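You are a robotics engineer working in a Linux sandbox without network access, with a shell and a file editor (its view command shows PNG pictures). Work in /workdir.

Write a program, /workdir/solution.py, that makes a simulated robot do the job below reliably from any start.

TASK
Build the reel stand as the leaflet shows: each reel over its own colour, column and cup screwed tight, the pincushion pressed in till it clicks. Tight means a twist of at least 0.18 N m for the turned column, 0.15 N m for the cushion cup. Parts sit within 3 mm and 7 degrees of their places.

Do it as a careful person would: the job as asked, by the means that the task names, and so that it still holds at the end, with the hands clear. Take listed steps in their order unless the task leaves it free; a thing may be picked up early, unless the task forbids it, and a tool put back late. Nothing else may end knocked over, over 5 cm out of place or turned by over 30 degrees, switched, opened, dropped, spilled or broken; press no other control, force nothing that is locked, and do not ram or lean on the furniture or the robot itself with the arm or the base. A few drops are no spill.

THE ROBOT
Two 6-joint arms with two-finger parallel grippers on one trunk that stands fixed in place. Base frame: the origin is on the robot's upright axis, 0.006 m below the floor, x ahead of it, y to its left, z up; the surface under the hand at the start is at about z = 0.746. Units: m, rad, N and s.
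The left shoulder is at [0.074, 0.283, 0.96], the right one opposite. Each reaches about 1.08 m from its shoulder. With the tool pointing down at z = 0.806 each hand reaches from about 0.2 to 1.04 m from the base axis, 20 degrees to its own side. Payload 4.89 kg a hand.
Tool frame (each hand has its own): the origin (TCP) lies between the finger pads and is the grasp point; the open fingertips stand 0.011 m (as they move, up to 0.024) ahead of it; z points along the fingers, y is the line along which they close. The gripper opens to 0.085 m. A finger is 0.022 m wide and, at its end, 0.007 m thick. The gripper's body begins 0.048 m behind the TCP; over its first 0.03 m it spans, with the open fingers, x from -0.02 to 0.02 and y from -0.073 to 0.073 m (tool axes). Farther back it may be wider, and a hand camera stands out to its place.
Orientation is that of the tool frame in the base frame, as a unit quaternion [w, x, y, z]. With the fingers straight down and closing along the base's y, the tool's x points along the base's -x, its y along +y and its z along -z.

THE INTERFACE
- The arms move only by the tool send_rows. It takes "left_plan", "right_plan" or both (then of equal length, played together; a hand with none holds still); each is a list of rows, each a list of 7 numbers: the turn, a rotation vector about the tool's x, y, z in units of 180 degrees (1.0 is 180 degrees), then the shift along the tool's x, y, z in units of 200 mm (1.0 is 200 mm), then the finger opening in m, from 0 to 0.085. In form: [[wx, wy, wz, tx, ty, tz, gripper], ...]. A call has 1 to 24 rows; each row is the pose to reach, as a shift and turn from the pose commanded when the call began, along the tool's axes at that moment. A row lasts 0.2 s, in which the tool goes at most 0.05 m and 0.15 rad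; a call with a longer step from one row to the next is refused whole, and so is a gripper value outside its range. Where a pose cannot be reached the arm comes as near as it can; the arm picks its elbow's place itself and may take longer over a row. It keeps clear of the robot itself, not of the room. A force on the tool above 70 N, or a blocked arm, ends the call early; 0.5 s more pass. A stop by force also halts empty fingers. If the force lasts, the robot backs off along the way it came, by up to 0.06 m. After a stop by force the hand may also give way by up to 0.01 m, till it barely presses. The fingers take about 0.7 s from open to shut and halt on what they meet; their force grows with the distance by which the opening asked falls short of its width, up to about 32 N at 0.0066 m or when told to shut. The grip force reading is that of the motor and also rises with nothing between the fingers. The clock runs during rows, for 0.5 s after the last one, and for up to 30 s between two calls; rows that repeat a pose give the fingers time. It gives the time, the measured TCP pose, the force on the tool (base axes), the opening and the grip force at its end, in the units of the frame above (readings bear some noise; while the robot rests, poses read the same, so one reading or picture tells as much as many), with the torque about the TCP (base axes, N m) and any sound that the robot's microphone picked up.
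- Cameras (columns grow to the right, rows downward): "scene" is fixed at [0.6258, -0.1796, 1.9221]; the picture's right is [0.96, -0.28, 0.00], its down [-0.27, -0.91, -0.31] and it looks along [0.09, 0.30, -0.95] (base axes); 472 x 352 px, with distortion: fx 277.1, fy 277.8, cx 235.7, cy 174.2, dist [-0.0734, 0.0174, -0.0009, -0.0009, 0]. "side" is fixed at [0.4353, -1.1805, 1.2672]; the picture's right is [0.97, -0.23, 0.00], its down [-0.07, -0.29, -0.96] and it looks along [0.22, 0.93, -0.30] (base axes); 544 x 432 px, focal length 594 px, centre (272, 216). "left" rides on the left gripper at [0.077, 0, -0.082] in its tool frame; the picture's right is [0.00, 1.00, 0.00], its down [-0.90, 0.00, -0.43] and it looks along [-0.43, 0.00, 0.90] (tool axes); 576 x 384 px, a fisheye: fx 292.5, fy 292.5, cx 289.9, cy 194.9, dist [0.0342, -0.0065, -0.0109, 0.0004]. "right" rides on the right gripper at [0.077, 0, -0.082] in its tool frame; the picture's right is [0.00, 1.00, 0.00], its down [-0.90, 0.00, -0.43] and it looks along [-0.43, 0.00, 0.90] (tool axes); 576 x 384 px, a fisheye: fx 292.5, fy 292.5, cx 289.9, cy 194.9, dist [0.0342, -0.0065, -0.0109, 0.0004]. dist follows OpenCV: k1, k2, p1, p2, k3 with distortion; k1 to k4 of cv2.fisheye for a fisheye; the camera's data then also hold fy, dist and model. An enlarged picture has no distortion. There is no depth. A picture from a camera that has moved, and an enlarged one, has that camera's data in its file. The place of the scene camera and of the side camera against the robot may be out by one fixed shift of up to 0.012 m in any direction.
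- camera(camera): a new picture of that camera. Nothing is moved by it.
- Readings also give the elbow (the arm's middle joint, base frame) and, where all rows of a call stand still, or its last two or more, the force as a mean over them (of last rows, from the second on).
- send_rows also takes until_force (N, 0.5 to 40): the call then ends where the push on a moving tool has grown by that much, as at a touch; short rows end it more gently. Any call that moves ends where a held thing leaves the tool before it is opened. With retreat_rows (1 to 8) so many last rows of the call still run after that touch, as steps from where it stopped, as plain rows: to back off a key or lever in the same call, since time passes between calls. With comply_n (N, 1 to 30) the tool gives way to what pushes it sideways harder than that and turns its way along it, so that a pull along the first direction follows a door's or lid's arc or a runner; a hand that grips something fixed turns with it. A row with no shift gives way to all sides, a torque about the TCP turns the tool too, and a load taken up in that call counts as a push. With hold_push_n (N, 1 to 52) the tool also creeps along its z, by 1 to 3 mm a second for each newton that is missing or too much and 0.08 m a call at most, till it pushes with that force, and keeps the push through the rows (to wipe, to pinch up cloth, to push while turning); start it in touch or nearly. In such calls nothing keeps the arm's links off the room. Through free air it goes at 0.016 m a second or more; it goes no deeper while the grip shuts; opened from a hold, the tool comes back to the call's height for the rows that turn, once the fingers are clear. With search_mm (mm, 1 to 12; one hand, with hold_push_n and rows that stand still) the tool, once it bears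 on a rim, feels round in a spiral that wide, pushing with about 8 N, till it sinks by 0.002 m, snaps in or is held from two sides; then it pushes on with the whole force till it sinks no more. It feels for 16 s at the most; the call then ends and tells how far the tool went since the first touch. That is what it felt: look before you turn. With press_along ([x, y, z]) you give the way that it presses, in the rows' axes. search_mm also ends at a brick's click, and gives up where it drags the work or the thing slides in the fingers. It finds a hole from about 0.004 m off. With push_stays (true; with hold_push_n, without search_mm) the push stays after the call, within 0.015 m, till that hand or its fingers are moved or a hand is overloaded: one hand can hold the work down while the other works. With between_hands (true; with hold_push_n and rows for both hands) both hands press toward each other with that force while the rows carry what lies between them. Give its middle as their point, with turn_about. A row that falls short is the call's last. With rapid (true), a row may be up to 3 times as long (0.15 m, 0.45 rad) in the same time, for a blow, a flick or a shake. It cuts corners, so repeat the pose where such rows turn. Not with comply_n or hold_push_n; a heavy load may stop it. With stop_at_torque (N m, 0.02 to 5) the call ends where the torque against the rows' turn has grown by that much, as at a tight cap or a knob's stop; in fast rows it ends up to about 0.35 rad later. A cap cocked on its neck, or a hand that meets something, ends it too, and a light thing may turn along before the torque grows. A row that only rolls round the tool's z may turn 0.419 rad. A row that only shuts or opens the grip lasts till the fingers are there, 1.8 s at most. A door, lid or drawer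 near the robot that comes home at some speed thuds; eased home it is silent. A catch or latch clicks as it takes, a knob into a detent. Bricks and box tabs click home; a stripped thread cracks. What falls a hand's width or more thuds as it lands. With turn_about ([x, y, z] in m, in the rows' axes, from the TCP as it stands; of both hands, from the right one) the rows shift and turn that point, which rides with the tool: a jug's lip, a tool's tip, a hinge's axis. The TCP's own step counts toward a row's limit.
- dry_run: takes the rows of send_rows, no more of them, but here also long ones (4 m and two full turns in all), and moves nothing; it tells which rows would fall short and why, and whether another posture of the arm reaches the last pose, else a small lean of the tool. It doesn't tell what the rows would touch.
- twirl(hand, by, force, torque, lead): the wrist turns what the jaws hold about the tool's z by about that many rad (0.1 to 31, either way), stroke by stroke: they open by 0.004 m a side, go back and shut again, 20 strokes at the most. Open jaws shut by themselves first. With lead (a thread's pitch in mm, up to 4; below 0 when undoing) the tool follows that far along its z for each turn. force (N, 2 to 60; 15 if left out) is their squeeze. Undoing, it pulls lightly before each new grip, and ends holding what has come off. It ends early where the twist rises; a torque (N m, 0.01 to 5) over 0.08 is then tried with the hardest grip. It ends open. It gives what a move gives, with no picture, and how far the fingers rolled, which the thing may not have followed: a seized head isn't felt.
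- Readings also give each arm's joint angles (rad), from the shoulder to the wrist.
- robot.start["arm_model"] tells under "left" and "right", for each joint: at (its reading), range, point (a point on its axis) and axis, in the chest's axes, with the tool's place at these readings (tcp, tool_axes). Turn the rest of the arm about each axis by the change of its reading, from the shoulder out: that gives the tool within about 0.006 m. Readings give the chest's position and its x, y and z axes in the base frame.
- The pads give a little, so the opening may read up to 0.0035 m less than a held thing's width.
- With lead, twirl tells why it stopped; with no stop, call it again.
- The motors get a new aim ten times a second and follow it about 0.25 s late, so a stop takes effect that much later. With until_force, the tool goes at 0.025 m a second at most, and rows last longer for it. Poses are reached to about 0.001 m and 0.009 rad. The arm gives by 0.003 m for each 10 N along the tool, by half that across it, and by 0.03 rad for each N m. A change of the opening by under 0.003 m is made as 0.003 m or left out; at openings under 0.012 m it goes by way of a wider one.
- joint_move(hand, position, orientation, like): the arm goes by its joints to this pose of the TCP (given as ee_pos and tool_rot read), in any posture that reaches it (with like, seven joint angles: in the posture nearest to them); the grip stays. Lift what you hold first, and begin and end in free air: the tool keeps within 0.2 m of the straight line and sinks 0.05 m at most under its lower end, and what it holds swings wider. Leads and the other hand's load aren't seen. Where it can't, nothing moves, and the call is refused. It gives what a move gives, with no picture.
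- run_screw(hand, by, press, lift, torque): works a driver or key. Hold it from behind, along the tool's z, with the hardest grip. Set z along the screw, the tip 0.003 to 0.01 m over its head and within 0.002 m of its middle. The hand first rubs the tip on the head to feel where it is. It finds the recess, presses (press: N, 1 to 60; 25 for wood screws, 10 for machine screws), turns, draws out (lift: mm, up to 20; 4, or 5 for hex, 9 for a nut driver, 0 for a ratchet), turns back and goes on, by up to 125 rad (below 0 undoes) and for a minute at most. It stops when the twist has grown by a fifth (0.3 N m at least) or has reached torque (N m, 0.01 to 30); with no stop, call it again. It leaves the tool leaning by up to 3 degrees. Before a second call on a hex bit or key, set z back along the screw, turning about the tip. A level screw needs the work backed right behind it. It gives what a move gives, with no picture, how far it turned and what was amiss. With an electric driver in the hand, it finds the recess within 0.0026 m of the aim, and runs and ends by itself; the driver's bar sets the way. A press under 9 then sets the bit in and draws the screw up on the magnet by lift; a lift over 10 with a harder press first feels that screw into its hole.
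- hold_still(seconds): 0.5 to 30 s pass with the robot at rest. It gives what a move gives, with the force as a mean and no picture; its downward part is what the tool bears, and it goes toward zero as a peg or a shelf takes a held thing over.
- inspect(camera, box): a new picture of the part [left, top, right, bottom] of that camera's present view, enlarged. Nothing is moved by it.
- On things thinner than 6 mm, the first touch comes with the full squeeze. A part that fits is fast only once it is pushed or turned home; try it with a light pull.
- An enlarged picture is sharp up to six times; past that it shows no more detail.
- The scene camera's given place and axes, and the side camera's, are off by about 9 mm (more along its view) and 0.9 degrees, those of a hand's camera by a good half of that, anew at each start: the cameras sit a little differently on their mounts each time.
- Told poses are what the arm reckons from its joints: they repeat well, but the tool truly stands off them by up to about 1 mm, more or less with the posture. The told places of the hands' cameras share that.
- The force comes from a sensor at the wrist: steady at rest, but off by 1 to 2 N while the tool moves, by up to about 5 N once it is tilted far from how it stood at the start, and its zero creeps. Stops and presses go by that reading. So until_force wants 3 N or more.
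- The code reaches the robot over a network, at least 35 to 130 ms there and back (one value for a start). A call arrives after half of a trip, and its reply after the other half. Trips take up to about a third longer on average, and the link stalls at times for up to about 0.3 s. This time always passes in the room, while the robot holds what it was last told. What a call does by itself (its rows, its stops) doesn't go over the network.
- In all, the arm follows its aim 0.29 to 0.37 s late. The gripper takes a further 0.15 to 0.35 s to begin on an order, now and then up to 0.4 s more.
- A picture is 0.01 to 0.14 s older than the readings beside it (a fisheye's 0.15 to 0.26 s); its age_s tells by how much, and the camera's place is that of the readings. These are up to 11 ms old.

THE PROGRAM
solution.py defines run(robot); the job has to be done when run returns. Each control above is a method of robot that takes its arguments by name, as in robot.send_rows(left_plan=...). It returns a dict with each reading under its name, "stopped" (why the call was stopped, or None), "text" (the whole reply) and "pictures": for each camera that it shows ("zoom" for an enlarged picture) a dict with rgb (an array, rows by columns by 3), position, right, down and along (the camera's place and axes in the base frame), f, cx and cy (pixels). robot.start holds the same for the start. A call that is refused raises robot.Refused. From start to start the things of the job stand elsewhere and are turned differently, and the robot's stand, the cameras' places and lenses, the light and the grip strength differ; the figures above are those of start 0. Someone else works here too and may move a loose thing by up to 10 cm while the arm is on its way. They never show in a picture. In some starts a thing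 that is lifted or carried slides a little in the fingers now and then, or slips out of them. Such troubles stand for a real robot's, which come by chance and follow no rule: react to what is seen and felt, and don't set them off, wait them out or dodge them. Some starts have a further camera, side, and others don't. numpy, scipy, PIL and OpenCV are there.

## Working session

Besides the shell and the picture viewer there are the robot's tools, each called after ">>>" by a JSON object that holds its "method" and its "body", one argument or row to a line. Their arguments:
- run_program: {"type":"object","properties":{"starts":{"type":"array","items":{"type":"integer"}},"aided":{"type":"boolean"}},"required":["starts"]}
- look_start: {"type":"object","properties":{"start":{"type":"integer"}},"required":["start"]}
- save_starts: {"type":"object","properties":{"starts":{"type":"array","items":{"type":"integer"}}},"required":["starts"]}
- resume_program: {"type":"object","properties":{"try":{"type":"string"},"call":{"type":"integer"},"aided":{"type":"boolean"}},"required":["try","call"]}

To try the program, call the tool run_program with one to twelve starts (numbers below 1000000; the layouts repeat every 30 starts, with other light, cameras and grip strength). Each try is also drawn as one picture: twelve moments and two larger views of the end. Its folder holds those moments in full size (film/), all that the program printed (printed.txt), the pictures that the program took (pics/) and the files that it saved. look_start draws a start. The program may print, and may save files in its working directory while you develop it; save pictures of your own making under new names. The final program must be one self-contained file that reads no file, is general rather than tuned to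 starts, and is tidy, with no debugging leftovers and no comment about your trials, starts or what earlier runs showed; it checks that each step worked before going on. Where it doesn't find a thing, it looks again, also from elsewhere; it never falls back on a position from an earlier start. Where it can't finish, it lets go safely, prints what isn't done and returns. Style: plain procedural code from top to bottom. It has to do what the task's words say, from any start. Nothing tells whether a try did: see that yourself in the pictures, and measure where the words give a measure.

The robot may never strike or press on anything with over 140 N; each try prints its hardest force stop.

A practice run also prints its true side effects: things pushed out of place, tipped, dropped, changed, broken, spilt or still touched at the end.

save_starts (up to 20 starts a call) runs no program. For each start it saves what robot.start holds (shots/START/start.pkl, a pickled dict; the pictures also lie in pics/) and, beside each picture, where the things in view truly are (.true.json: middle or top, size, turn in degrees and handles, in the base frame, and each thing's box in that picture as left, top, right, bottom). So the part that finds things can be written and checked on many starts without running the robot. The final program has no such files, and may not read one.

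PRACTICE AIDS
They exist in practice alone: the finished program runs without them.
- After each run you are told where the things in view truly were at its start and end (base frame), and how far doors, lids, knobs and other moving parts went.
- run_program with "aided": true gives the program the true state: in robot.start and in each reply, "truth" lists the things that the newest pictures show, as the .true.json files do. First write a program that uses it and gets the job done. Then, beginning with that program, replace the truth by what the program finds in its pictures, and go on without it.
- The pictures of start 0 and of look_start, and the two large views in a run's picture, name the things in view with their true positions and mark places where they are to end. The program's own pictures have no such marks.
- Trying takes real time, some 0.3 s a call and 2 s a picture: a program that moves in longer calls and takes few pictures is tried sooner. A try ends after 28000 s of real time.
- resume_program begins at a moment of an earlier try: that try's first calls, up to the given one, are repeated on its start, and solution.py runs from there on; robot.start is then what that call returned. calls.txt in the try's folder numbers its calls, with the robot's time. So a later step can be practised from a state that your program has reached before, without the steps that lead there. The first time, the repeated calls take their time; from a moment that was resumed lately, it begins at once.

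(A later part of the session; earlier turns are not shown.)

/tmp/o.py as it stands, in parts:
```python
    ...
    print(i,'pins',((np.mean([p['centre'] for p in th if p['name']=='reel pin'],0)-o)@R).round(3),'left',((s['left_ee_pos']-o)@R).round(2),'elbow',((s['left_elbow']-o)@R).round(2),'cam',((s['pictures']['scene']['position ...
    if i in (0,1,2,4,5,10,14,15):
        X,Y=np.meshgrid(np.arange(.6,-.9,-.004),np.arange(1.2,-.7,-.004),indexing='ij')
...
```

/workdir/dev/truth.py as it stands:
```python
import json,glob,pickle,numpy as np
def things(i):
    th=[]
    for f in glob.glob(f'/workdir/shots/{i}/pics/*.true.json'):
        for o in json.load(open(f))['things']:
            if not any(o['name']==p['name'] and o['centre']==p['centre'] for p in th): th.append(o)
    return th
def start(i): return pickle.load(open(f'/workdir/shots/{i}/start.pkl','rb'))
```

View /workdir/pics/a.png

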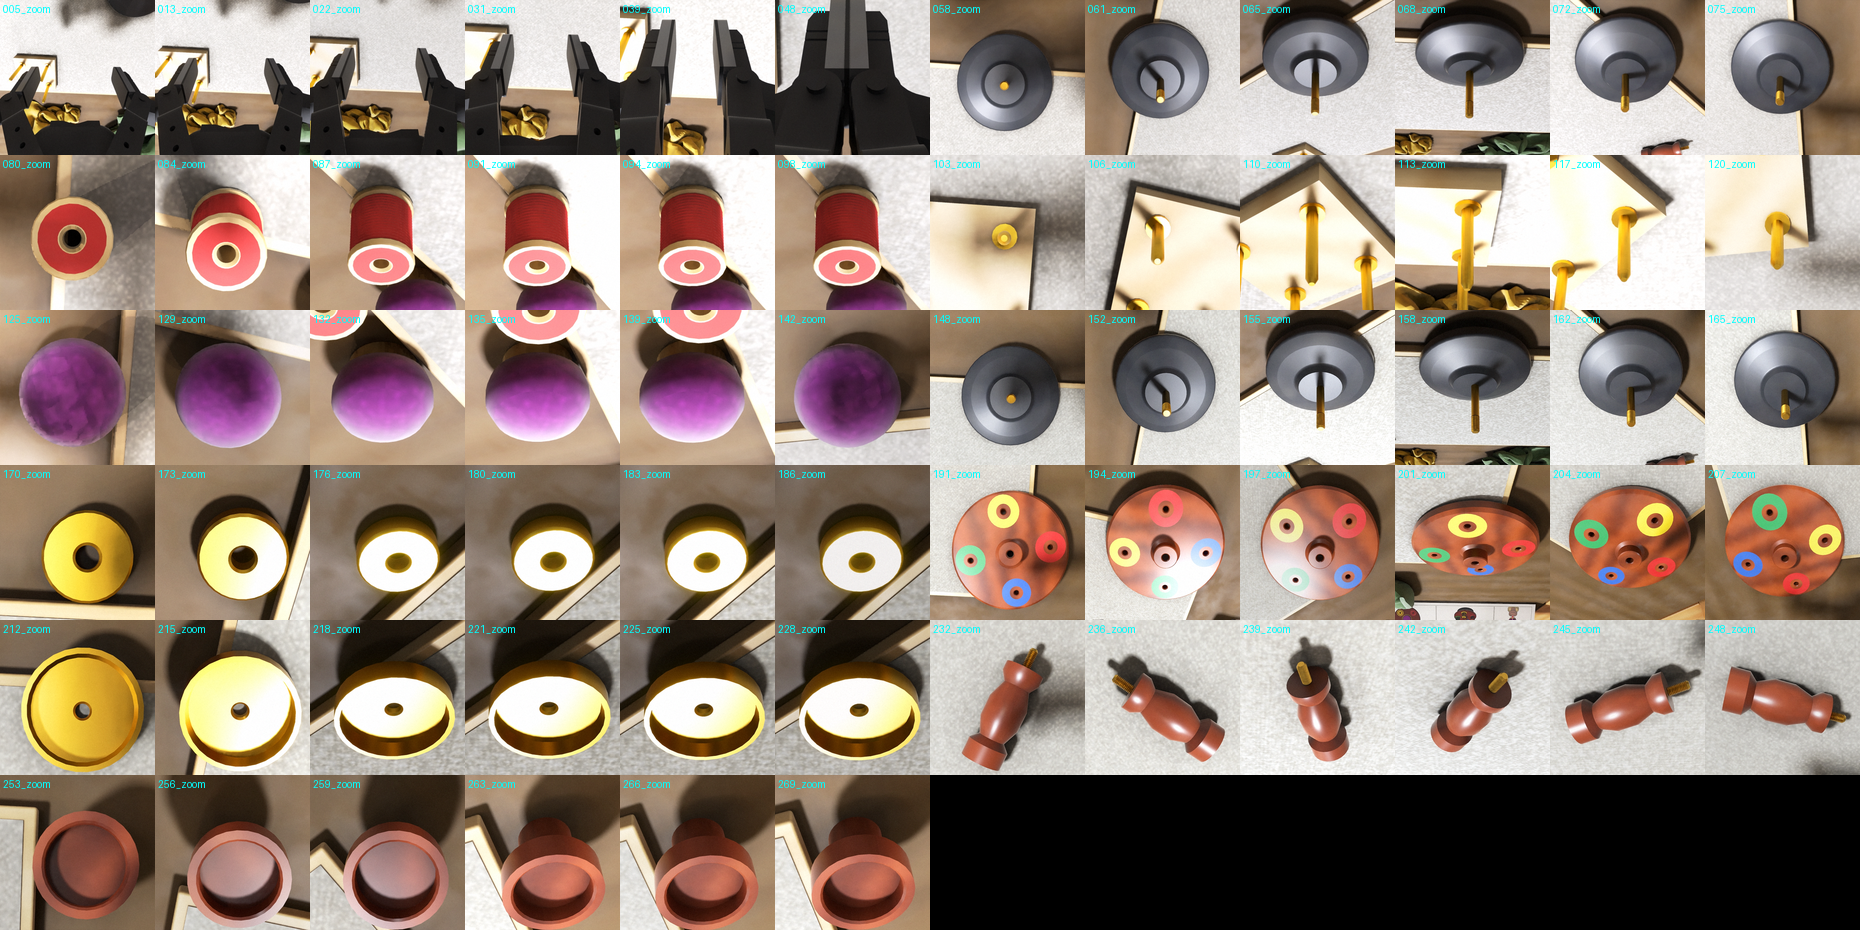

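```bash
cd /workdir; rm pics/a.png; sed -i 's/10,14,15/10,16,15/; /print(i,/d' /tmp/o.py; python3 /tmp/o.py
```

```text
(no output)
```

View /workdir/pics/a.png

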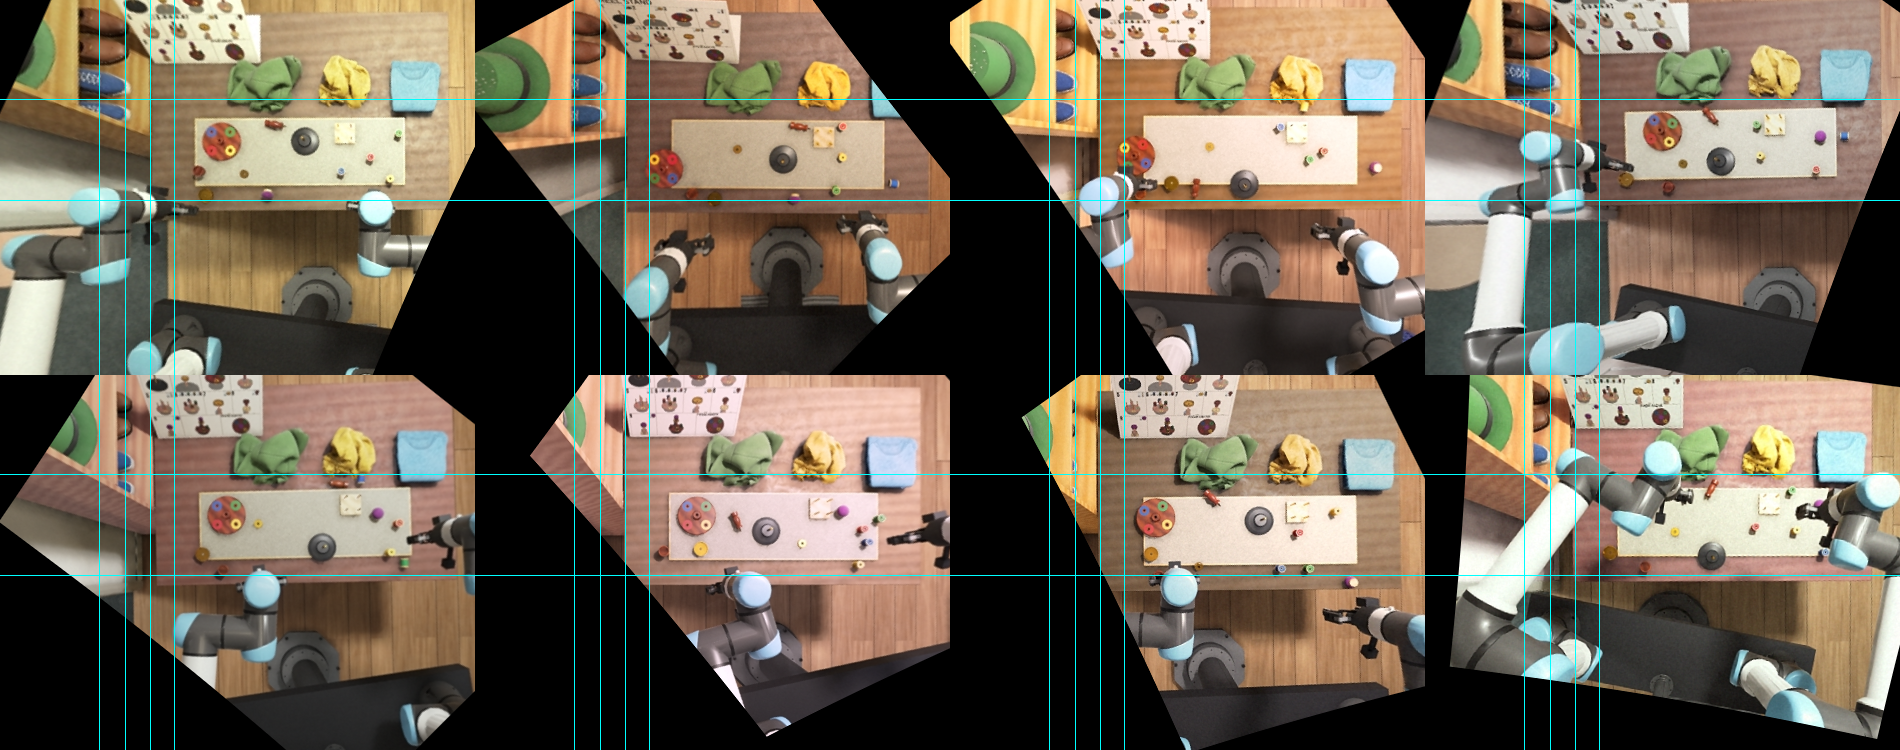

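```bash
cd /workdir; cat > dev/geo0.py <<'E'
import numpy as np, cv2
from scipy.spatial.transform import Rotation
MM=1e-3
PROF={
'foot':[(0,0),(56,0),(56,5),(54,7),(47,10),(25.5,16),(20,22),(4,22),(4,69.5),(2.8,71),(0,71)],
'washer':[(4.5,1),(5.5,0),(16,0),(17,1),(17,8),(16,9),(5.5,9),(4.5,8),(4.5,1)],
'tier':[(4.5,0),(73,0),(75,2),(75,9),(72,12),(14,12),(14,27),(13,28),(5.7,28),(4.5,26.8),(4.5,0)],
'column':[(0,0),(14,0),(14,13),(10,18),(13.3,29),(13.3,42),(9.5,55),(12.8,61),(12.8,69),(3,69),(3,79),(2,80),(0,80)],
'cup':[(0,0),(11.5,0),(11.5,15),(21,24),(21,35),(20,36),(17.5,36),(16.3,35),(16.3,26),(0,26)],
'dish':[(3.4,0),(27,0),(28,1),(28,13),(25.5,13),(25.5,3),(4.4,3),(3.4,2),(3.4,0)],
'reel':[(3.7,1.5),(5.2,0),(14,0),(15,1),(15,3),(14,4),(14,30),(15,31),(15,33),(14,34),(12.5,34),(5.2,34),(3.7,32.5),(3.7,1.5)],
'pin':[(0,0),(2,0),(3,1),(3,10),(6.5,10),(6.5,12),(3,12),(3,51),(1.5,54),(0,54)],
'pincushion':[(0,0),(15,0),(16,1),(16,11),(20,12),(23,19),(21.5,26),(15,32.5),(7,35.5),(0,36)]}
PROF={k:np.array(v,float)*MM for k,v in PROF.items()}
def unit(v): return v/np.maximum(np.linalg.norm(v,axis=-1,keepdims=True),1e-12)
def frame(R=np.eye(3),p=(0,0,0)):
    T=np.eye(4);T[:3,:3]=R;T[:3,3]=p;return T
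def apply(T,P): return P@T[:3,:3].T+T[:3,3]
def twist(x): return frame(Rotation.from_rotvec(x[:3]).as_matrix(),x[3:])
def mkview(c):
    R=Rotation.from_matrix(np.c_[c['right'],c['down'],c['along']]).as_matrix()
    return dict(rgb=c['rgb'],T=frame(R,c['position']),f=c['f'],c=np.array([c['cx'],c['cy']]),blur={})
def proj(v,P):
    q=(P-v['T'][:3,3])@v['T'][:3,:3]
    return q[...,:2]/q[...,2:]*v['f']+v['c']
def hidden(prof,P,eye):
    a=prof[:-1];e=np.diff(prof,axis=0);L=np.linalg.norm(e,axis=1);nr,nz=e[:,1]/L,-e[:,0]/L
    d=unit(eye-P);k=nr*a[:,0]+nz*a[:,1]-nz*P[:,2:];m=nz*d[:,2:]
    dd=(d[:,:2]**2).sum(1)[:,None];pd=(P[:,:2]*d[:,:2]).sum(1)[:,None];pp=(P[:,:2]**2).sum(1)[:,None]
    A=nr**2*dd-m*m+1e-15;B=nr**2*pd+k*m;C=nr**2*pp-k*k
    q=np.sqrt(np.maximum(B*B-A*C,0));t=np.stack([-B+q,-B-q])/A
    r=np.sqrt(np.maximum(pp+2*pd*t+dd*t*t,0))-a[:,0];z=P[:,2:]+t*d[:,2:]-a[:,1]
    s=(r*e[:,0]+z*e[:,1])/L**2
    return ((t>2e-4)&(s>=0)&(s<=1)&(abs(r*nr+z*nz)<1e-6)).any((0,2))
def outline(prof,eye):
    e=np.diff(prof,axis=0);L=np.linalg.norm(e,axis=1);n=np.c_[e[:,1],-e[:,0]]/L[:,None]
    rho=np.hypot(*eye[:2]);t0=np.arctan2(eye[1],eye[0]);rows=[]
    for i in range(1,len(prof)-1):
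        th=np.linspace(0,2*np.pi,int(20+prof[i,0]*2500),endpoint=False)
        f=[m[0]*(rho*np.cos(th-t0)-prof[i,0])+m[1]*(eye[2]-prof[i,1])>0 for m in n[i-1:i+1]]
        c=n[i-1]@n[i]
        smooth=SM(prof,i)
        for t in th[(f[0]!=f[1]) if smooth else (f[0]|f[1])]: rows.append((i,0,t,0))
    for i in range(len(e)):
        if abs(n[i,0])<.05: continue
        c=(prof[i,0]-n[i,1]*(eye[2]-prof[i,1])/n[i,0])/rho
        if abs(c)<1:
            k=int(L[i]/.001)
            for s in (np.arange(k)+.5)/max(k,1):
                rows+= [(i,s,t0+np.arccos(c),1),(i,s,t0-np.arccos(c),1)]
    rows=np.array(rows);i=rows[:,0].astype(int);s=rows[:,1:2];th=rows[:,2]
    rz=prof[i]+s*e[i];u=np.c_[np.cos(th),np.sin(th),0*th];Z=np.array([0,0,1.])
    P=u*rz[:,:1]+Z*rz[:,1:]
    Tn=np.where(rows[:,3:]>0,unit(u*e[i,:1]+Z*e[i,1:]),np.cross(Z,u))
    ok=~hidden(prof,P,eye)
    return P[ok],Tn[ok],i[ok],s[ok,0],u[ok]
def measure(v,P,Tn,sig):
    ray=P-v['T'][:3,3];m=unit(np.cross(ray,Tn));t=unit(np.cross(m,ray))
    px=np.median(np.linalg.norm(ray,axis=1))/v['f']
    b=float(np.clip(round(sig/px/4*2)/2,1,4))
    if b not in v['blur']: v['blur'][b]=cv2.GaussianBlur(v['rgb'].astype('f4'),(0,0),b)
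    step=b*px*.6;k=int(2.5*sig/step)+3;s=np.arange(-k,k+1)*step
    I=0
    for o in(-2,0,2):
        uv=proj(v,(P+t*o*b*px)[:,None]+s[:,None]*m[:,None]).astype('f4')
        I=I+cv2.remap(v['blur'][b],uv,None,cv2.INTER_LINEAR,borderMode=cv2.BORDER_CONSTANT,borderValue=(np.nan,)*3)/3
    g=np.nan_to_num(np.linalg.norm(I[:,2:]-I[:,:-2],axis=2),nan=1e3)
    l,c,r=g[:,:-2],g[:,1:-1],g[:,2:]
    pk=(c>l)&(c>r)
    off=s[2:-2]+np.where(pk,step*.5*(l-r)/np.minimum(l-2*c+r,-1e-6),0)
    w=pk*c**2/(c**2+8**2)*np.exp(-.5*(off/sig)**2)
    w2=w**2
    return m,(w2*off).sum(1)/(w2.sum(1)+1e-9),w.max(1)
def draw(v,P,sc=1,col=(0,255,255),img=None):
    if img is None: img=cv2.resize(v['rgb'],None,fx=sc,fy=sc,interpolation=cv2.INTER_CUBIC)
    for u in (proj(v,P)+.5)*sc-.5:
        x,y=int(round(u[0])),int(round(u[1]))
        if 0<=x<img.shape[1]-1 and 0<=y<img.shape[0]-1: img[y:y+1+(sc>=1),x:x+1+(sc>=1)]=col
    return img
E
cat > dev/prof.py <<'E'
import sys,pickle; sys.path.insert(0,'/workdir/dev')
import geo0; from geo0 import *
import scipy.sparse as sp
np.set_printoptions(suppress=True,linewidth=200,precision=2)
exec(open('/workdir/dev/prof_init.py').read())
geo0.SM=lambda prof,i:(prof is PROF['pincushion'] and i>3) or (prof is PROF['column'] and .02<prof[i,1]<.052)
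out,truth=pickle.load(open('/workdir/runs/006_start8/views.pkl','rb'))
out=[o for o in out if o['tag'] in PROF]
for o in out: o['v']=mkview(o['view']); o['v']['c']+=CO; o['T0']=o['v']['T'].copy(); o['d']=np.zeros(3)
pose={}
for n in PROF:
    t=[o for o in truth if o['name'].split()[-1]==n][0]; R=np.eye(3)
    if n=='column':
        v=[o for o in out if o['tag']==n][0]['v']; a=v['T'][:3,:3]@[.42,-.9,0]; a[2]=0; a=unit(a); R=Rotation.from_rotvec(np.cross([0,0,1],a)*np.pi/2).as_matrix()
    pose[n]=frame(R,np.array(t['centre'])-R[:,2]*PROF[n][:,1].max()/2)
mount={'left':np.eye(4),'right':np.eye(4)}
P0={k:v.copy() for k,v in PROF.items()}
def pts(o):
    v=o['v']; v['T']=frame(p=o['d'])@o['T0']@mount[o['hand']]; T=pose[o['tag']]
    P,Tn,i,s,u=outline(PROF[o['tag']],apply(np.linalg.inv(T),v['T'][:3,3]))
    return apply(T,P),Tn@T[:3,:3].T,i,s,u@T[:3,:3].T
def shift(o,rng):
    P,Tn,*_=pts(o); v=o['v']; m=unit(np.cross(P-v['T'][:3,3],Tn)); uv=proj(v,P); n=unit(proj(v,P+m*1e-4)-uv)
    I=cv2.GaussianBlur(v['rgb'].astype('f4'),(0,0),3); gx,gy=cv2.Sobel(I,-1,1,0),cv2.Sobel(I,-1,0,1)
    px=np.linalg.norm(P[0]-v['T'][:3,3])/v['f']; k=int(rng/px); best=(0,)
    for dx in range(-k,k+1,2):
        for dy in range(-k,k+1,2):
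            x,y=np.clip(uv+[dx,dy],0,575).astype(int).T
            g=np.linalg.norm(gx[y,x]*n[:,:1]+gy[y,x]*n[:,1:],axis=1); best=max(best,((g/(g+30)).mean(),dx,dy))
    return m,n@best[1:]*px,np.ones(len(P))
def step(sel,sig,prof=0,viewsd=.0004,coarse=False):
    idx={};N=0
    def add(k,n):
        nonlocal N; idx[k]=N;N+=n
    for h in mount: add(h,6)
    for n in PROF: add(n,6); add(n+'p',PROF[n].size)
    for j in range(len(out)): add(j,3)
    H=np.zeros((N,N));b=np.zeros(N)
    for j,o in enumerate(out):
        n=o['tag']
        if n not in sel: continue
        P,Tn,i,s,u=pts(o);v=o['v'];m,e,w=shift(o,sig) if coarse and n in coarse else measure(v,P,Tn,sig if not coarse else .0003)
        o['q']=w.mean();J=np.zeros((len(P),N));T=pose[n];C=v['T'];ar=np.arange(len(P))
        J[:,idx[n]:idx[n]+6]=np.c_[np.cross(P-T[:3,3],m)@T[:3,:3],m@T[:3,:3]]
        J[:,idx[o['hand']]:idx[o['hand']]+6]=-np.c_[np.cross(P-C[:3,3],m)@C[:3,:3],m@C[:3,:3]]
        J[:,idx[j]:idx[j]+3]=-m
        for di,f in((0,1-s),(1,s)):
            J[ar,idx[n+'p']+2*(i+di)]+=f*(m*u).sum(1);J[ar,idx[n+'p']+2*(i+di)+1]+=f*(m@T[:3,2])
        W=w**2/(.0002)**2;H+=J.T@(J*W[:,None]);b+=J.T@(W*e)
    def prior(k,sd,err):
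        a=idx[k]+np.arange(len(err));H[a,a]+=1/np.square(sd);b[a]-=err/np.square(sd)
    for h in mount: prior(h,[.01]*3+[.005]*3,np.r_[Rotation.from_matrix(mount[h][:3,:3]).as_rotvec(),mount[h][:3,3]])
    for n in PROF:
        z=pose[n][2,:3]
        prior(n,[.001 if n!='column' else .1]*2+[1e-4]+[.1]*3,np.r_[-np.cross([0,0,1],z)*(n!='column'),0,0,0])
        sd=np.full(PROF[n].shape,prof+1e-7);sd[P0[n]==0]=1e-7;sd[P0[n][:,1]==P0[n][:,1].max(),1]=1e-7
        prior(n+'p',sd.ravel(),(PROF[n]-P0[n]).ravel())
        for i in range(len(P0[n])-1):
            for c in(0,1):
                if P0[n][i,c]==P0[n][i+1,c]:
                    a=idx[n+'p']+2*i+c;H[a,a]+=1e13;H[a+2,a+2]+=1e13;H[a,a+2]-=1e13;H[a+2,a]-=1e13
    for j,o in enumerate(out): prior(j,[viewsd if o['tag']!='column' else .003]*3,o['d'])
    x=np.linalg.solve(H,b)
    for h in mount: mount[h]=mount[h]@twist(x[idx[h]:idx[h]+6])
    for n in PROF:
        pose[n]=pose[n]@twist(x[idx[n]:idx[n]+6]);PROF[n]+=x[idx[n+'p']:idx[n+'p']+PROF[n].size].reshape(-1,2)
    for j,o in enumerate(out): o['d']=o['d']+x[idx[j]:idx[j]+3]
for r in(.014,.005): step(['foot'],r,coarse=['foot'])
for s in(2,2,1,1,.5,.5): step(['foot'],s*MM)
rest=[k for k in PROF if k!='foot']
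step(PROF,.005,coarse=rest)
for s in(1.5,1,1): step(PROF,s*MM)
for s in(1,1,1,.7,.7,.7,.5,.5,.5,.5,.3,.3,.3,.3,.3,.2,.2,.2,.2): step(PROF,s*MM,prof=.0003)
for h in mount: print(h,np.degrees(Rotation.from_matrix(mount[h][:3,:3]).as_rotvec()),mount[h][:3,3]*1e3)
for n in PROF:
    print(n,pose[n][:3,3]*1e3,np.array([o['q'] for o in out if o['tag']==n]),'dmax',np.abs([o['d'] for o in out if o['tag']==n]).max(0)*1e3)
    print('   ',[tuple(x) for x in (PROF[n]*1e3).round(1).tolist()])
pickle.dump((PROF,pose,mount,out),open('/tmp/prof.pkl','wb'))
ims=[]
for n,k in [('foot',3),('washer',1),('tier',3),('column',4),('cup',3),('dish',1),('reel',2),('pin',3),('pincushion',2)]:
    o=[o for o in out if o['tag']==n][k]; ims.append(draw(o['v'],pts(o)[0]))
cv2.imwrite('/workdir/pics/a.png',np.vstack([np.hstack(ims[i:i+3]) for i in(0,3,6)])[...,::-1])
E
echo "CO=0" > dev/prof_init.py; rm pics/a.png; time python3 dev/prof.py
```

```text
left [ 0.44 -0.07  0.25] [-2.67 -4.06 -1.41]
right [-0.42  0.52 -0.29] [-0.14 -0.9  -9.21]
foot [395.18  -3.56 755.16] [0.5  0.61 0.55 0.41 0.46 0.48 0.58 0.64 0.56 0.43 0.48 0.52] dmax [0.24 0.39 0.33]
    [(0.0, 0.0), (55.4, -0.0), (55.4, 6.2), (55.3, 7.2), (49.8, 12.0), (26.8, 15.8), (21.8, 22.0), (3.8, 22.0), (3.8, 69.3), (2.9, 71.0), (0.0, 71.0)]
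washer [370.54 217.33 744.82] [0.91 0.86 0.83 0.83 0.84 0.81] dmax [0.08 0.19 0.14]
    [(4.5, 1.0), (5.5, 0.0), (16.0, 0.0), (16.9, 1.0), (16.9, 7.9), (15.9, 9.0), (5.4, 9.0), (5.4, 6.9), (5.4, 1.0)]
tier [603.38 388.78 755.04] [0.84 0.77 0.79 0.68 0.6  0.55] dmax [0.14 0.27 0.41]
    [(4.5, -0.0), (72.5, 0.0), (75.5, 2.9), (75.5, 10.0), (72.5, 13.0), (13.4, 13.0), (13.4, 26.2), (13.9, 28.0), (5.3, 28.0), (4.4, 26.8), (4.4, 0.0)]
column [517.17 140.28 768.1 ] [0.76 0.8  0.79 0.85 0.81 0.79] dmax [0.57 0.53 1.  ]
    [(0.0, 0.0), (13.9, 0.0), (13.9, 12.1), (9.0, 17.1), (13.5, 28.1), (13.5, 42.0), (9.0, 54.1), (13.0, 60.0), (13.0, 66.1), (2.9, 66.1), (2.9, 78.6), (2.0, 80.0), (0.0, 80.0)]
cup [424.38 446.78 744.6 ] [0.72 0.85 0.82 0.78 0.77 0.79] dmax [0.18 0.23 0.3 ]
    [(0.0, -0.0), (11.9, 0.0), (11.9, 15.0), (20.8, 24.0), (20.8, 35.9), (20.9, 36.0), (17.3, 36.0), (16.4, 35.0), (16.4, 26.8), (0.0, 26.8)]
dish [409.05 304.02 753.84] [0.67 0.7  0.68 0.68 0.68 0.68] dmax [0.68 0.33 0.49]
    [(3.4, 0.0), (25.5, 0.0), (28.0, 2.9), (28.0, 13.0), (25.4, 13.0), (25.4, 3.9), (3.5, 3.9), (3.7, 3.4), (3.7, 0.0)]
reel [ 454.28 -410.44  754.5 ] [0.79 0.83 0.87 0.86 0.87 0.87] dmax [0.22 0.09 0.35]
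    [(3.7, 1.5), (5.2, -0.0), (14.0, 0.0), (14.9, 0.7), (14.9, 2.9), (14.1, 4.5), (14.1, 30.0), (14.5, 30.5), (14.5, 33.9), (14.5, 34.0), (12.4, 34.0), (5.2, 34.0), (3.5, 32.7), (3.5, 1.5)]
pin [ 547.07 -157.98  756.43] [0.88 0.81 0.75 0.71 0.71 0.77] dmax [0.37 0.31 0.24]
    [(0.0, -0.0), (2.1, -0.0), (2.8, 1.5), (2.8, 10.1), (6.4, 10.1), (6.4, 12.1), (2.9, 12.1), (2.9, 50.6), (1.4, 54.0), (0.0, 54.0)]
pincushion [ 522.21 -441.96  744.62] [0.78 0.79 0.68 0.66 0.65 0.7 ] dmax [0.21 0.3  0.31]
    [(0.0, -0.0), (14.6, 0.0), (15.8, 1.5), (15.8, 11.0), (21.1, 13.0), (22.9, 18.7), (22.7, 24.9), (18.0, 32.1), (7.0, 35.5), (0.0, 36.0)]
real	0m16.280s
user	0m26.842s
sys	0m2.332s
```

View /workdir/pics/a.png

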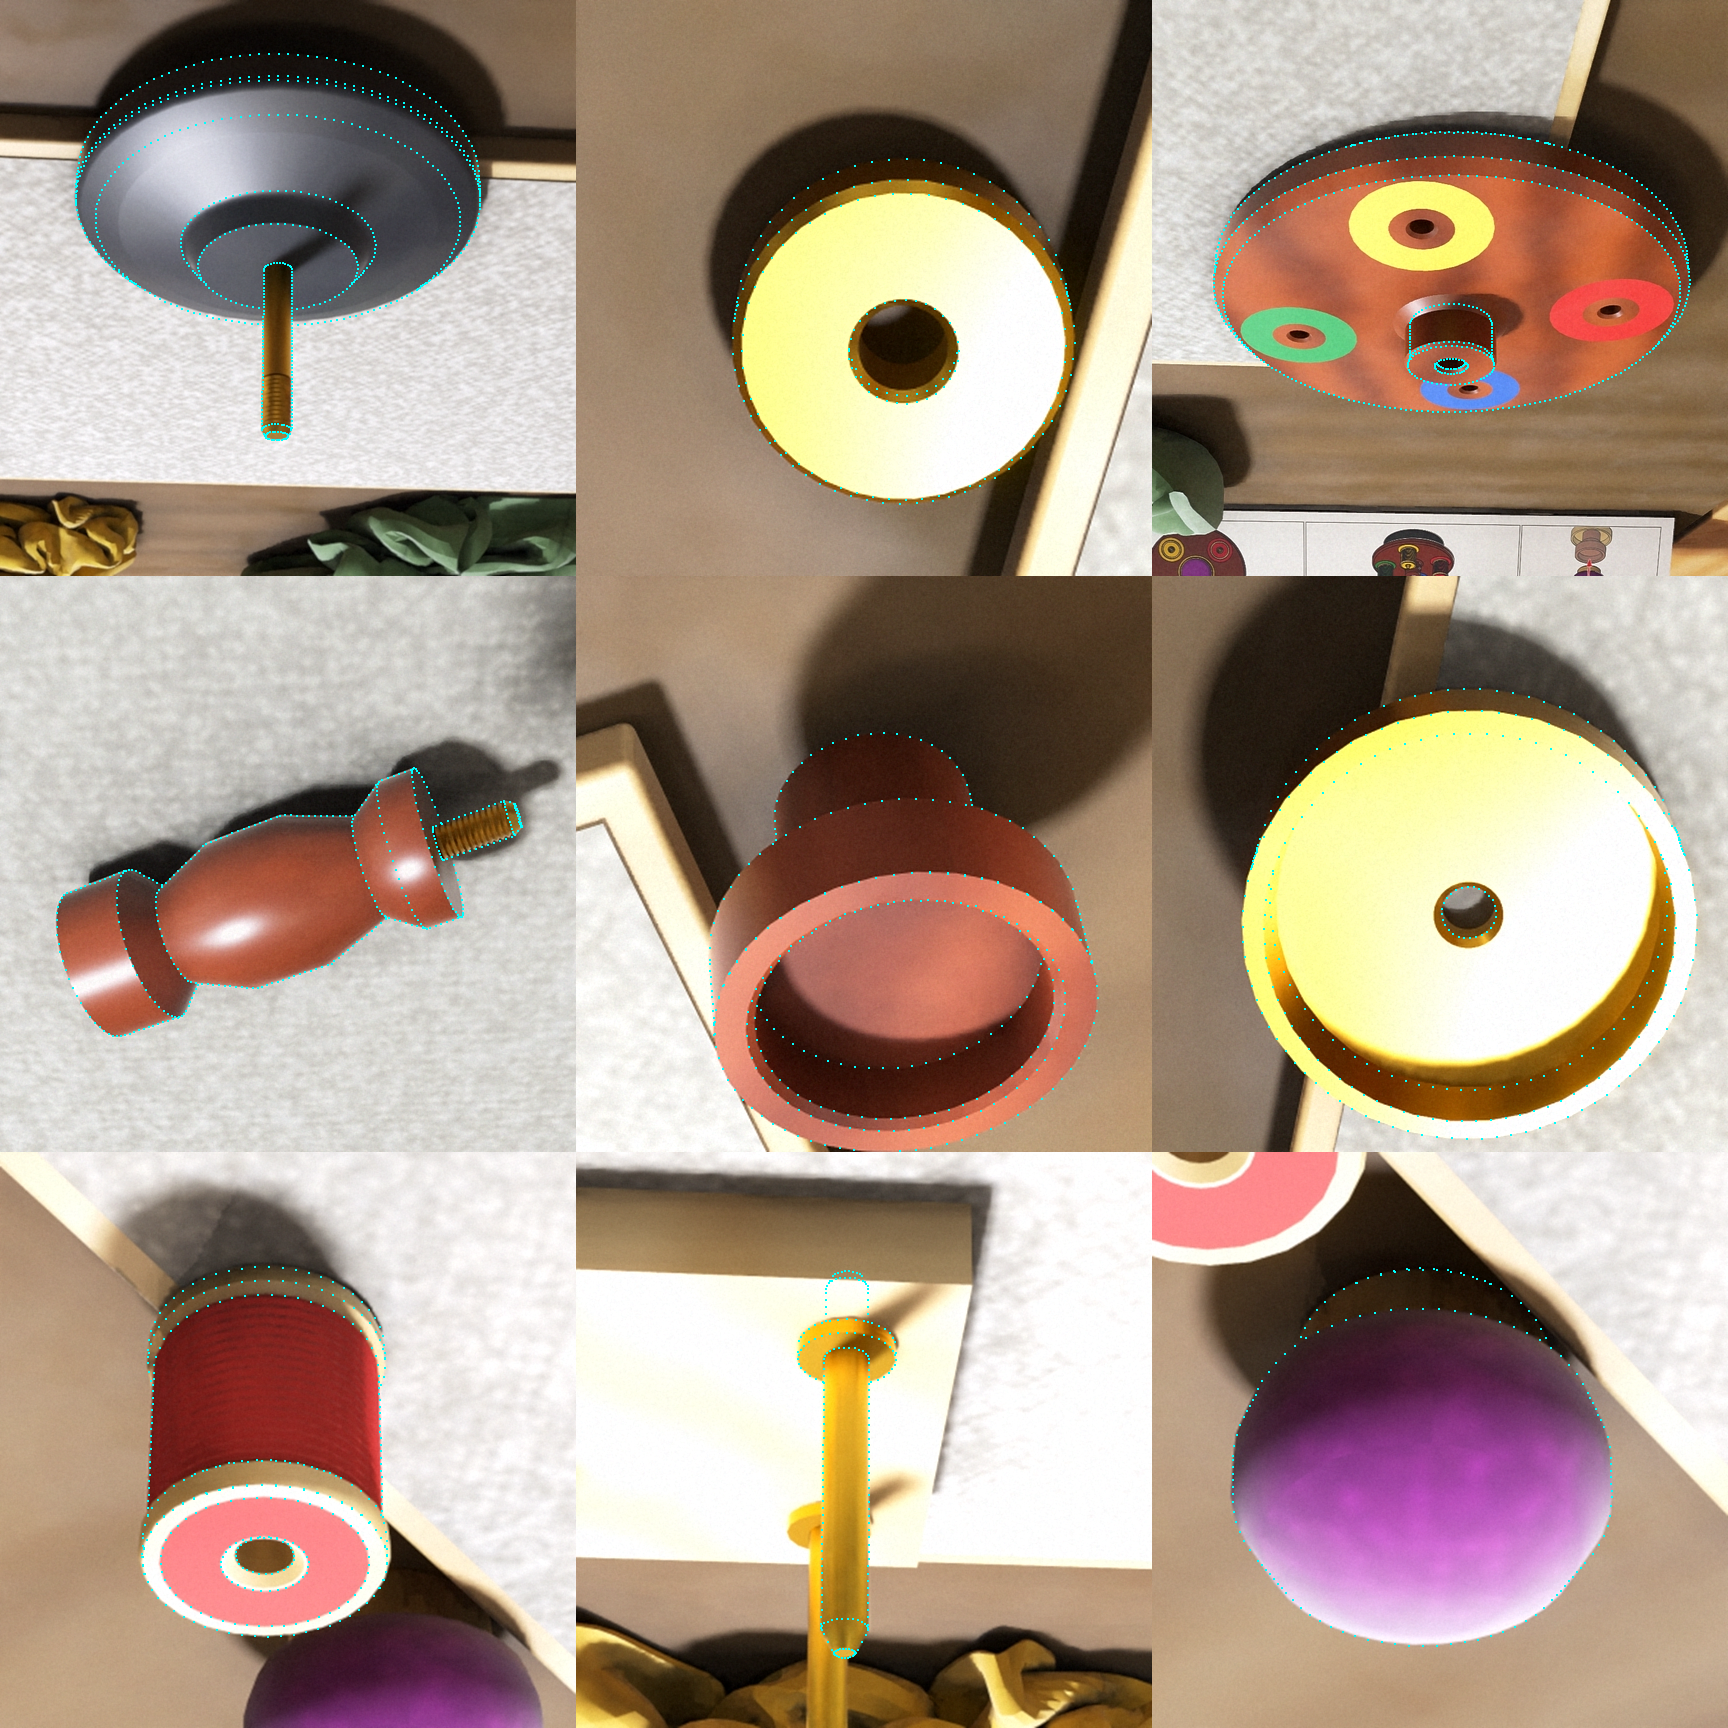

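```bash
cd /workdir; cat > dev/prof_init.py <<'E'
CO=0
for k,v in {
'foot':[(0,0),(56,0),(56,5),(53,8),(44,11),(26,16),(22,22),(3.8,22),(3.8,69.5),(2.8,71),(0,71)],
'washer':[(4.3,1.2),(5.5,0),(16,0),(17,1),(17,8),(16,9),(5.5,9),(4.3,7.8),(4.3,1.2)],
'tier':[(4.3,0),(72.5,0),(75.5,3),(75.5,10),(72.5,13),(18,13),(14,16),(14,28),(5.4,28),(4.3,26.8),(4.3,0)],
'column':[(0,0),(14,0),(14,12),(9,17),(13.5,28),(13.5,42),(9,54),(13,60),(13,66),(2.9,66),(2.9,78.7),(2,80),(0,80)],
'cup':[(0,0),(12,0),(12,15),(21,24),(21,36),(17.4,36),(16.3,35),(16.3,26),(0,26)],
'dish':[(3.3,0),(25,0),(28,3),(28,13),(25.5,13),(25.5,4.5),(23.5,3),(4.3,3),(3.3,2),(3.3,0)],
'reel':[(3.5,1.5),(5.2,0),(14.5,0),(15,1.5),(14.1,3.5),(14.1,30.5),(15,32.5),(14.5,34),(12.4,34),(5.2,34),(3.5,32.5),(3.5,1.5)],
'pin':[(0,0),(2,0),(2.9,1),(2.9,10),(6.4,10),(6.4,12),(2.9,12),(2.9,50.5),(1.4,54),(0,54)],
'pincushion':[(0,0),(15,0),(16,1),(16,11),(21,13),(23,19),(22.5,25),(18,31.5),(10,35),(0,36)]}.items(): PROF[k]=np.array(v,float)*MM
E
sed -i 's/^for s in(1.5,1,1): /for s in(1.5,1,1,.7,.5,.4,.3): /; s/^for s in(1,1,1,.7,.7,.7,.5,.5,.5,.5,/for s in(.4,.4,/' dev/prof.py; python3 dev/prof.py
cat > dev/hough.py <<'E'
import sys,pickle; sys.path.insert(0,'/workdir/dev')
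from geo0 import *
PROF,pose,mount,out=pickle.load(open('/tmp/prof.pkl','rb'))
ims=[]
for n,r0,r1,z0,z1 in [('foot',18,60,-2,25),('tier',0,24,8,35),('dish',0,31,-6,21),('reel',0,18,10,37),('cup',8,24,12,39)]:
    r,z=np.meshgrid(np.arange(r0,r1,.2)*MM,np.arange(z1,z0,-.2)*MM); A=0
    for o in out:
        if o['tag']!=n: continue
        v=o['v'];I=cv2.GaussianBlur(v['rgb'].astype('f4'),(0,0),1.2); gx,gy=cv2.Sobel(I,-1,1,0),cv2.Sobel(I,-1,0,1)
        for t in np.arange(0,6.28,.12):
            f=lambda t:proj(v,apply(pose[n],np.stack([r*np.cos(t),r*np.sin(t),z],-1)))
            u=f(t);d=unit(f(t+.01)-u);u=u.astype('f4')
            g=np.linalg.norm(cv2.remap(gx,u,None,1)*d[...,1:]-cv2.remap(gy,u,None,1)*d[...,:1],axis=-1);A=A+g/(g+15)
    A=((A-np.median(A))/(A.max()-np.median(A))).clip(0,1)
    m=cv2.applyColorMap(cv2.resize((A*255).astype('u1'),None,fx=2.6,fy=2.6),cv2.COLORMAP_INFERNO)
    cv2.polylines(m,[np.c_[(PROF[n][:,0]*1e3-r0)*13+1,(z1-PROF[n][:,1]*1e3)*13+1].round().astype('i4')],0,(255,255,0))
    ims.append(m)
cv2.imwrite('/workdir/pics/a.png',np.hstack(ims))
o=[o for o in out if o['tag']=='tier'][0]
X,Y=np.meshgrid(*[np.arange(-80,80,.1)*MM]*2)
m=cv2.remap(o['v']['rgb'],proj(o['v'],apply(pose['tier'],np.stack([X,Y,0*X+.013],-1))).astype('f4'),None,1)
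for mask in ((m[...,1]>160),(m[...,2].astype(int)>m[...,0]),m.max(2)<70):
    for c in cv2.findContours(mask.astype('u1'),cv2.RETR_LIST,cv2.CHAIN_APPROX_NONE)[0]:
        if 100<len(c)<1300:
            (x,y),(a,b),_=cv2.fitEllipse(c)
            if a>.9*b: print(round(np.hypot(x/10-80,y/10-80),2),round(np.degrees(np.arctan2(y-800,x-800)),1),round(a/20,2),round(b/20,2))
E
python3 dev/hough.py
```

```text
left [ 0.46 -0.07  0.26] [-2.67 -3.99 -1.59]
right [-0.37  0.54 -0.3 ] [-0.19 -0.76 -9.52]
foot [395.23  -3.57 754.94] [0.51 0.59 0.59 0.52 0.54 0.55 0.59 0.61 0.62 0.54 0.55 0.57] dmax [0.3  0.27 0.46]
    [(0.0, -0.0), (55.6, -0.0), (55.6, 6.3), (54.0, 8.6), (43.8, 12.0), (26.4, 16.0), (21.9, 21.9), (3.8, 21.9), (3.8, 69.2), (3.0, 71.0), (0.0, 71.0)]
washer [370.58 217.3  744.67] [0.91 0.9  0.84 0.84 0.85 0.82] dmax [0.16 0.15 0.21]
    [(4.3, 1.2), (5.5, 0.0), (16.0, 0.0), (16.9, 1.0), (16.9, 7.9), (15.9, 9.0), (5.4, 9.0), (4.5, 7.9), (4.5, 1.2)]
tier [603.31 388.78 755.09] [0.82 0.76 0.77 0.69 0.61 0.53] dmax [0.13 0.35 0.35]
    [(4.3, -0.0), (72.5, 0.0), (75.5, 3.0), (75.5, 10.0), (72.5, 13.1), (18.9, 13.1), (13.9, 15.4), (13.9, 28.0), (5.3, 28.0), (4.4, 26.8), (4.4, 0.0)]
column [517.01 140.28 768.32] [0.76 0.81 0.79 0.85 0.82 0.8 ] dmax [0.47 0.37 0.84]
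    [(0.0, 0.0), (13.9, 0.0), (13.9, 12.0), (8.9, 17.0), (13.4, 27.9), (13.4, 41.9), (8.9, 54.0), (12.9, 59.9), (12.9, 66.0), (2.9, 66.0), (2.9, 78.5), (2.0, 80.0), (0.0, 80.0)]
cup [424.48 446.76 744.39] [0.72 0.83 0.81 0.77 0.75 0.77] dmax [0.26 0.22 0.28]
    [(0.0, 0.0), (11.9, 0.0), (11.9, 15.0), (20.9, 24.0), (20.9, 36.0), (17.4, 36.0), (16.4, 35.0), (16.4, 26.8), (0.0, 26.8)]
dish [408.47 304.61 754.83] [0.59 0.56 0.61 0.61 0.61 0.61] dmax [0.16 0.26 0.35]
    [(3.3, 0.0), (25.0, 0.0), (27.8, 3.1), (27.8, 13.0), (25.2, 13.0), (25.2, 4.3), (23.8, 2.4), (4.5, 2.4), (3.4, 1.1), (3.4, 0.0)]
reel [ 454.2  -410.38  754.51] [0.84 0.89 0.87 0.87 0.87 0.87] dmax [0.16 0.18 0.19]
    [(3.5, 1.5), (5.2, 0.0), (14.4, 0.0), (14.9, 0.6), (14.1, 4.4), (14.1, 30.2), (15.0, 31.0), (14.5, 34.0), (12.4, 34.0), (5.2, 34.0), (3.5, 32.7), (3.5, 1.5)]
pin [ 547.01 -157.99  756.42] [0.88 0.81 0.76 0.7  0.71 0.77] dmax [0.33 0.25 0.18]
    [(0.0, 0.0), (2.2, -0.0), (2.8, 1.4), (2.8, 10.1), (6.4, 10.1), (6.4, 12.0), (2.9, 12.0), (2.9, 50.5), (1.4, 54.0), (0.0, 54.0)]
pincushion [ 522.3 -442.   744.3] [0.77 0.81 0.74 0.72 0.72 0.76] dmax [0.16 0.14 0.17]
    [(0.0, 0.0), (14.7, 0.0), (15.9, 1.4), (15.9, 11.0), (21.4, 13.3), (23.0, 18.7), (22.9, 24.5), (18.9, 31.4), (10.0, 35.0), (0.0, 36.0)]
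51.77 -171.0 8.77 8.84
51.73 -170.9 19.41 19.52
51.73 9.1 8.85 8.89
51.74 9.1 19.35 19.37
51.8 -81.0 9.19 9.2
51.83 -80.9 19.03 19.07
51.44 8.8 2.95 3.09
0.16 -151.5 4.17 4.18
51.57 -170.6 2.87 2.98
51.54 -81.0 2.98 3.03
```

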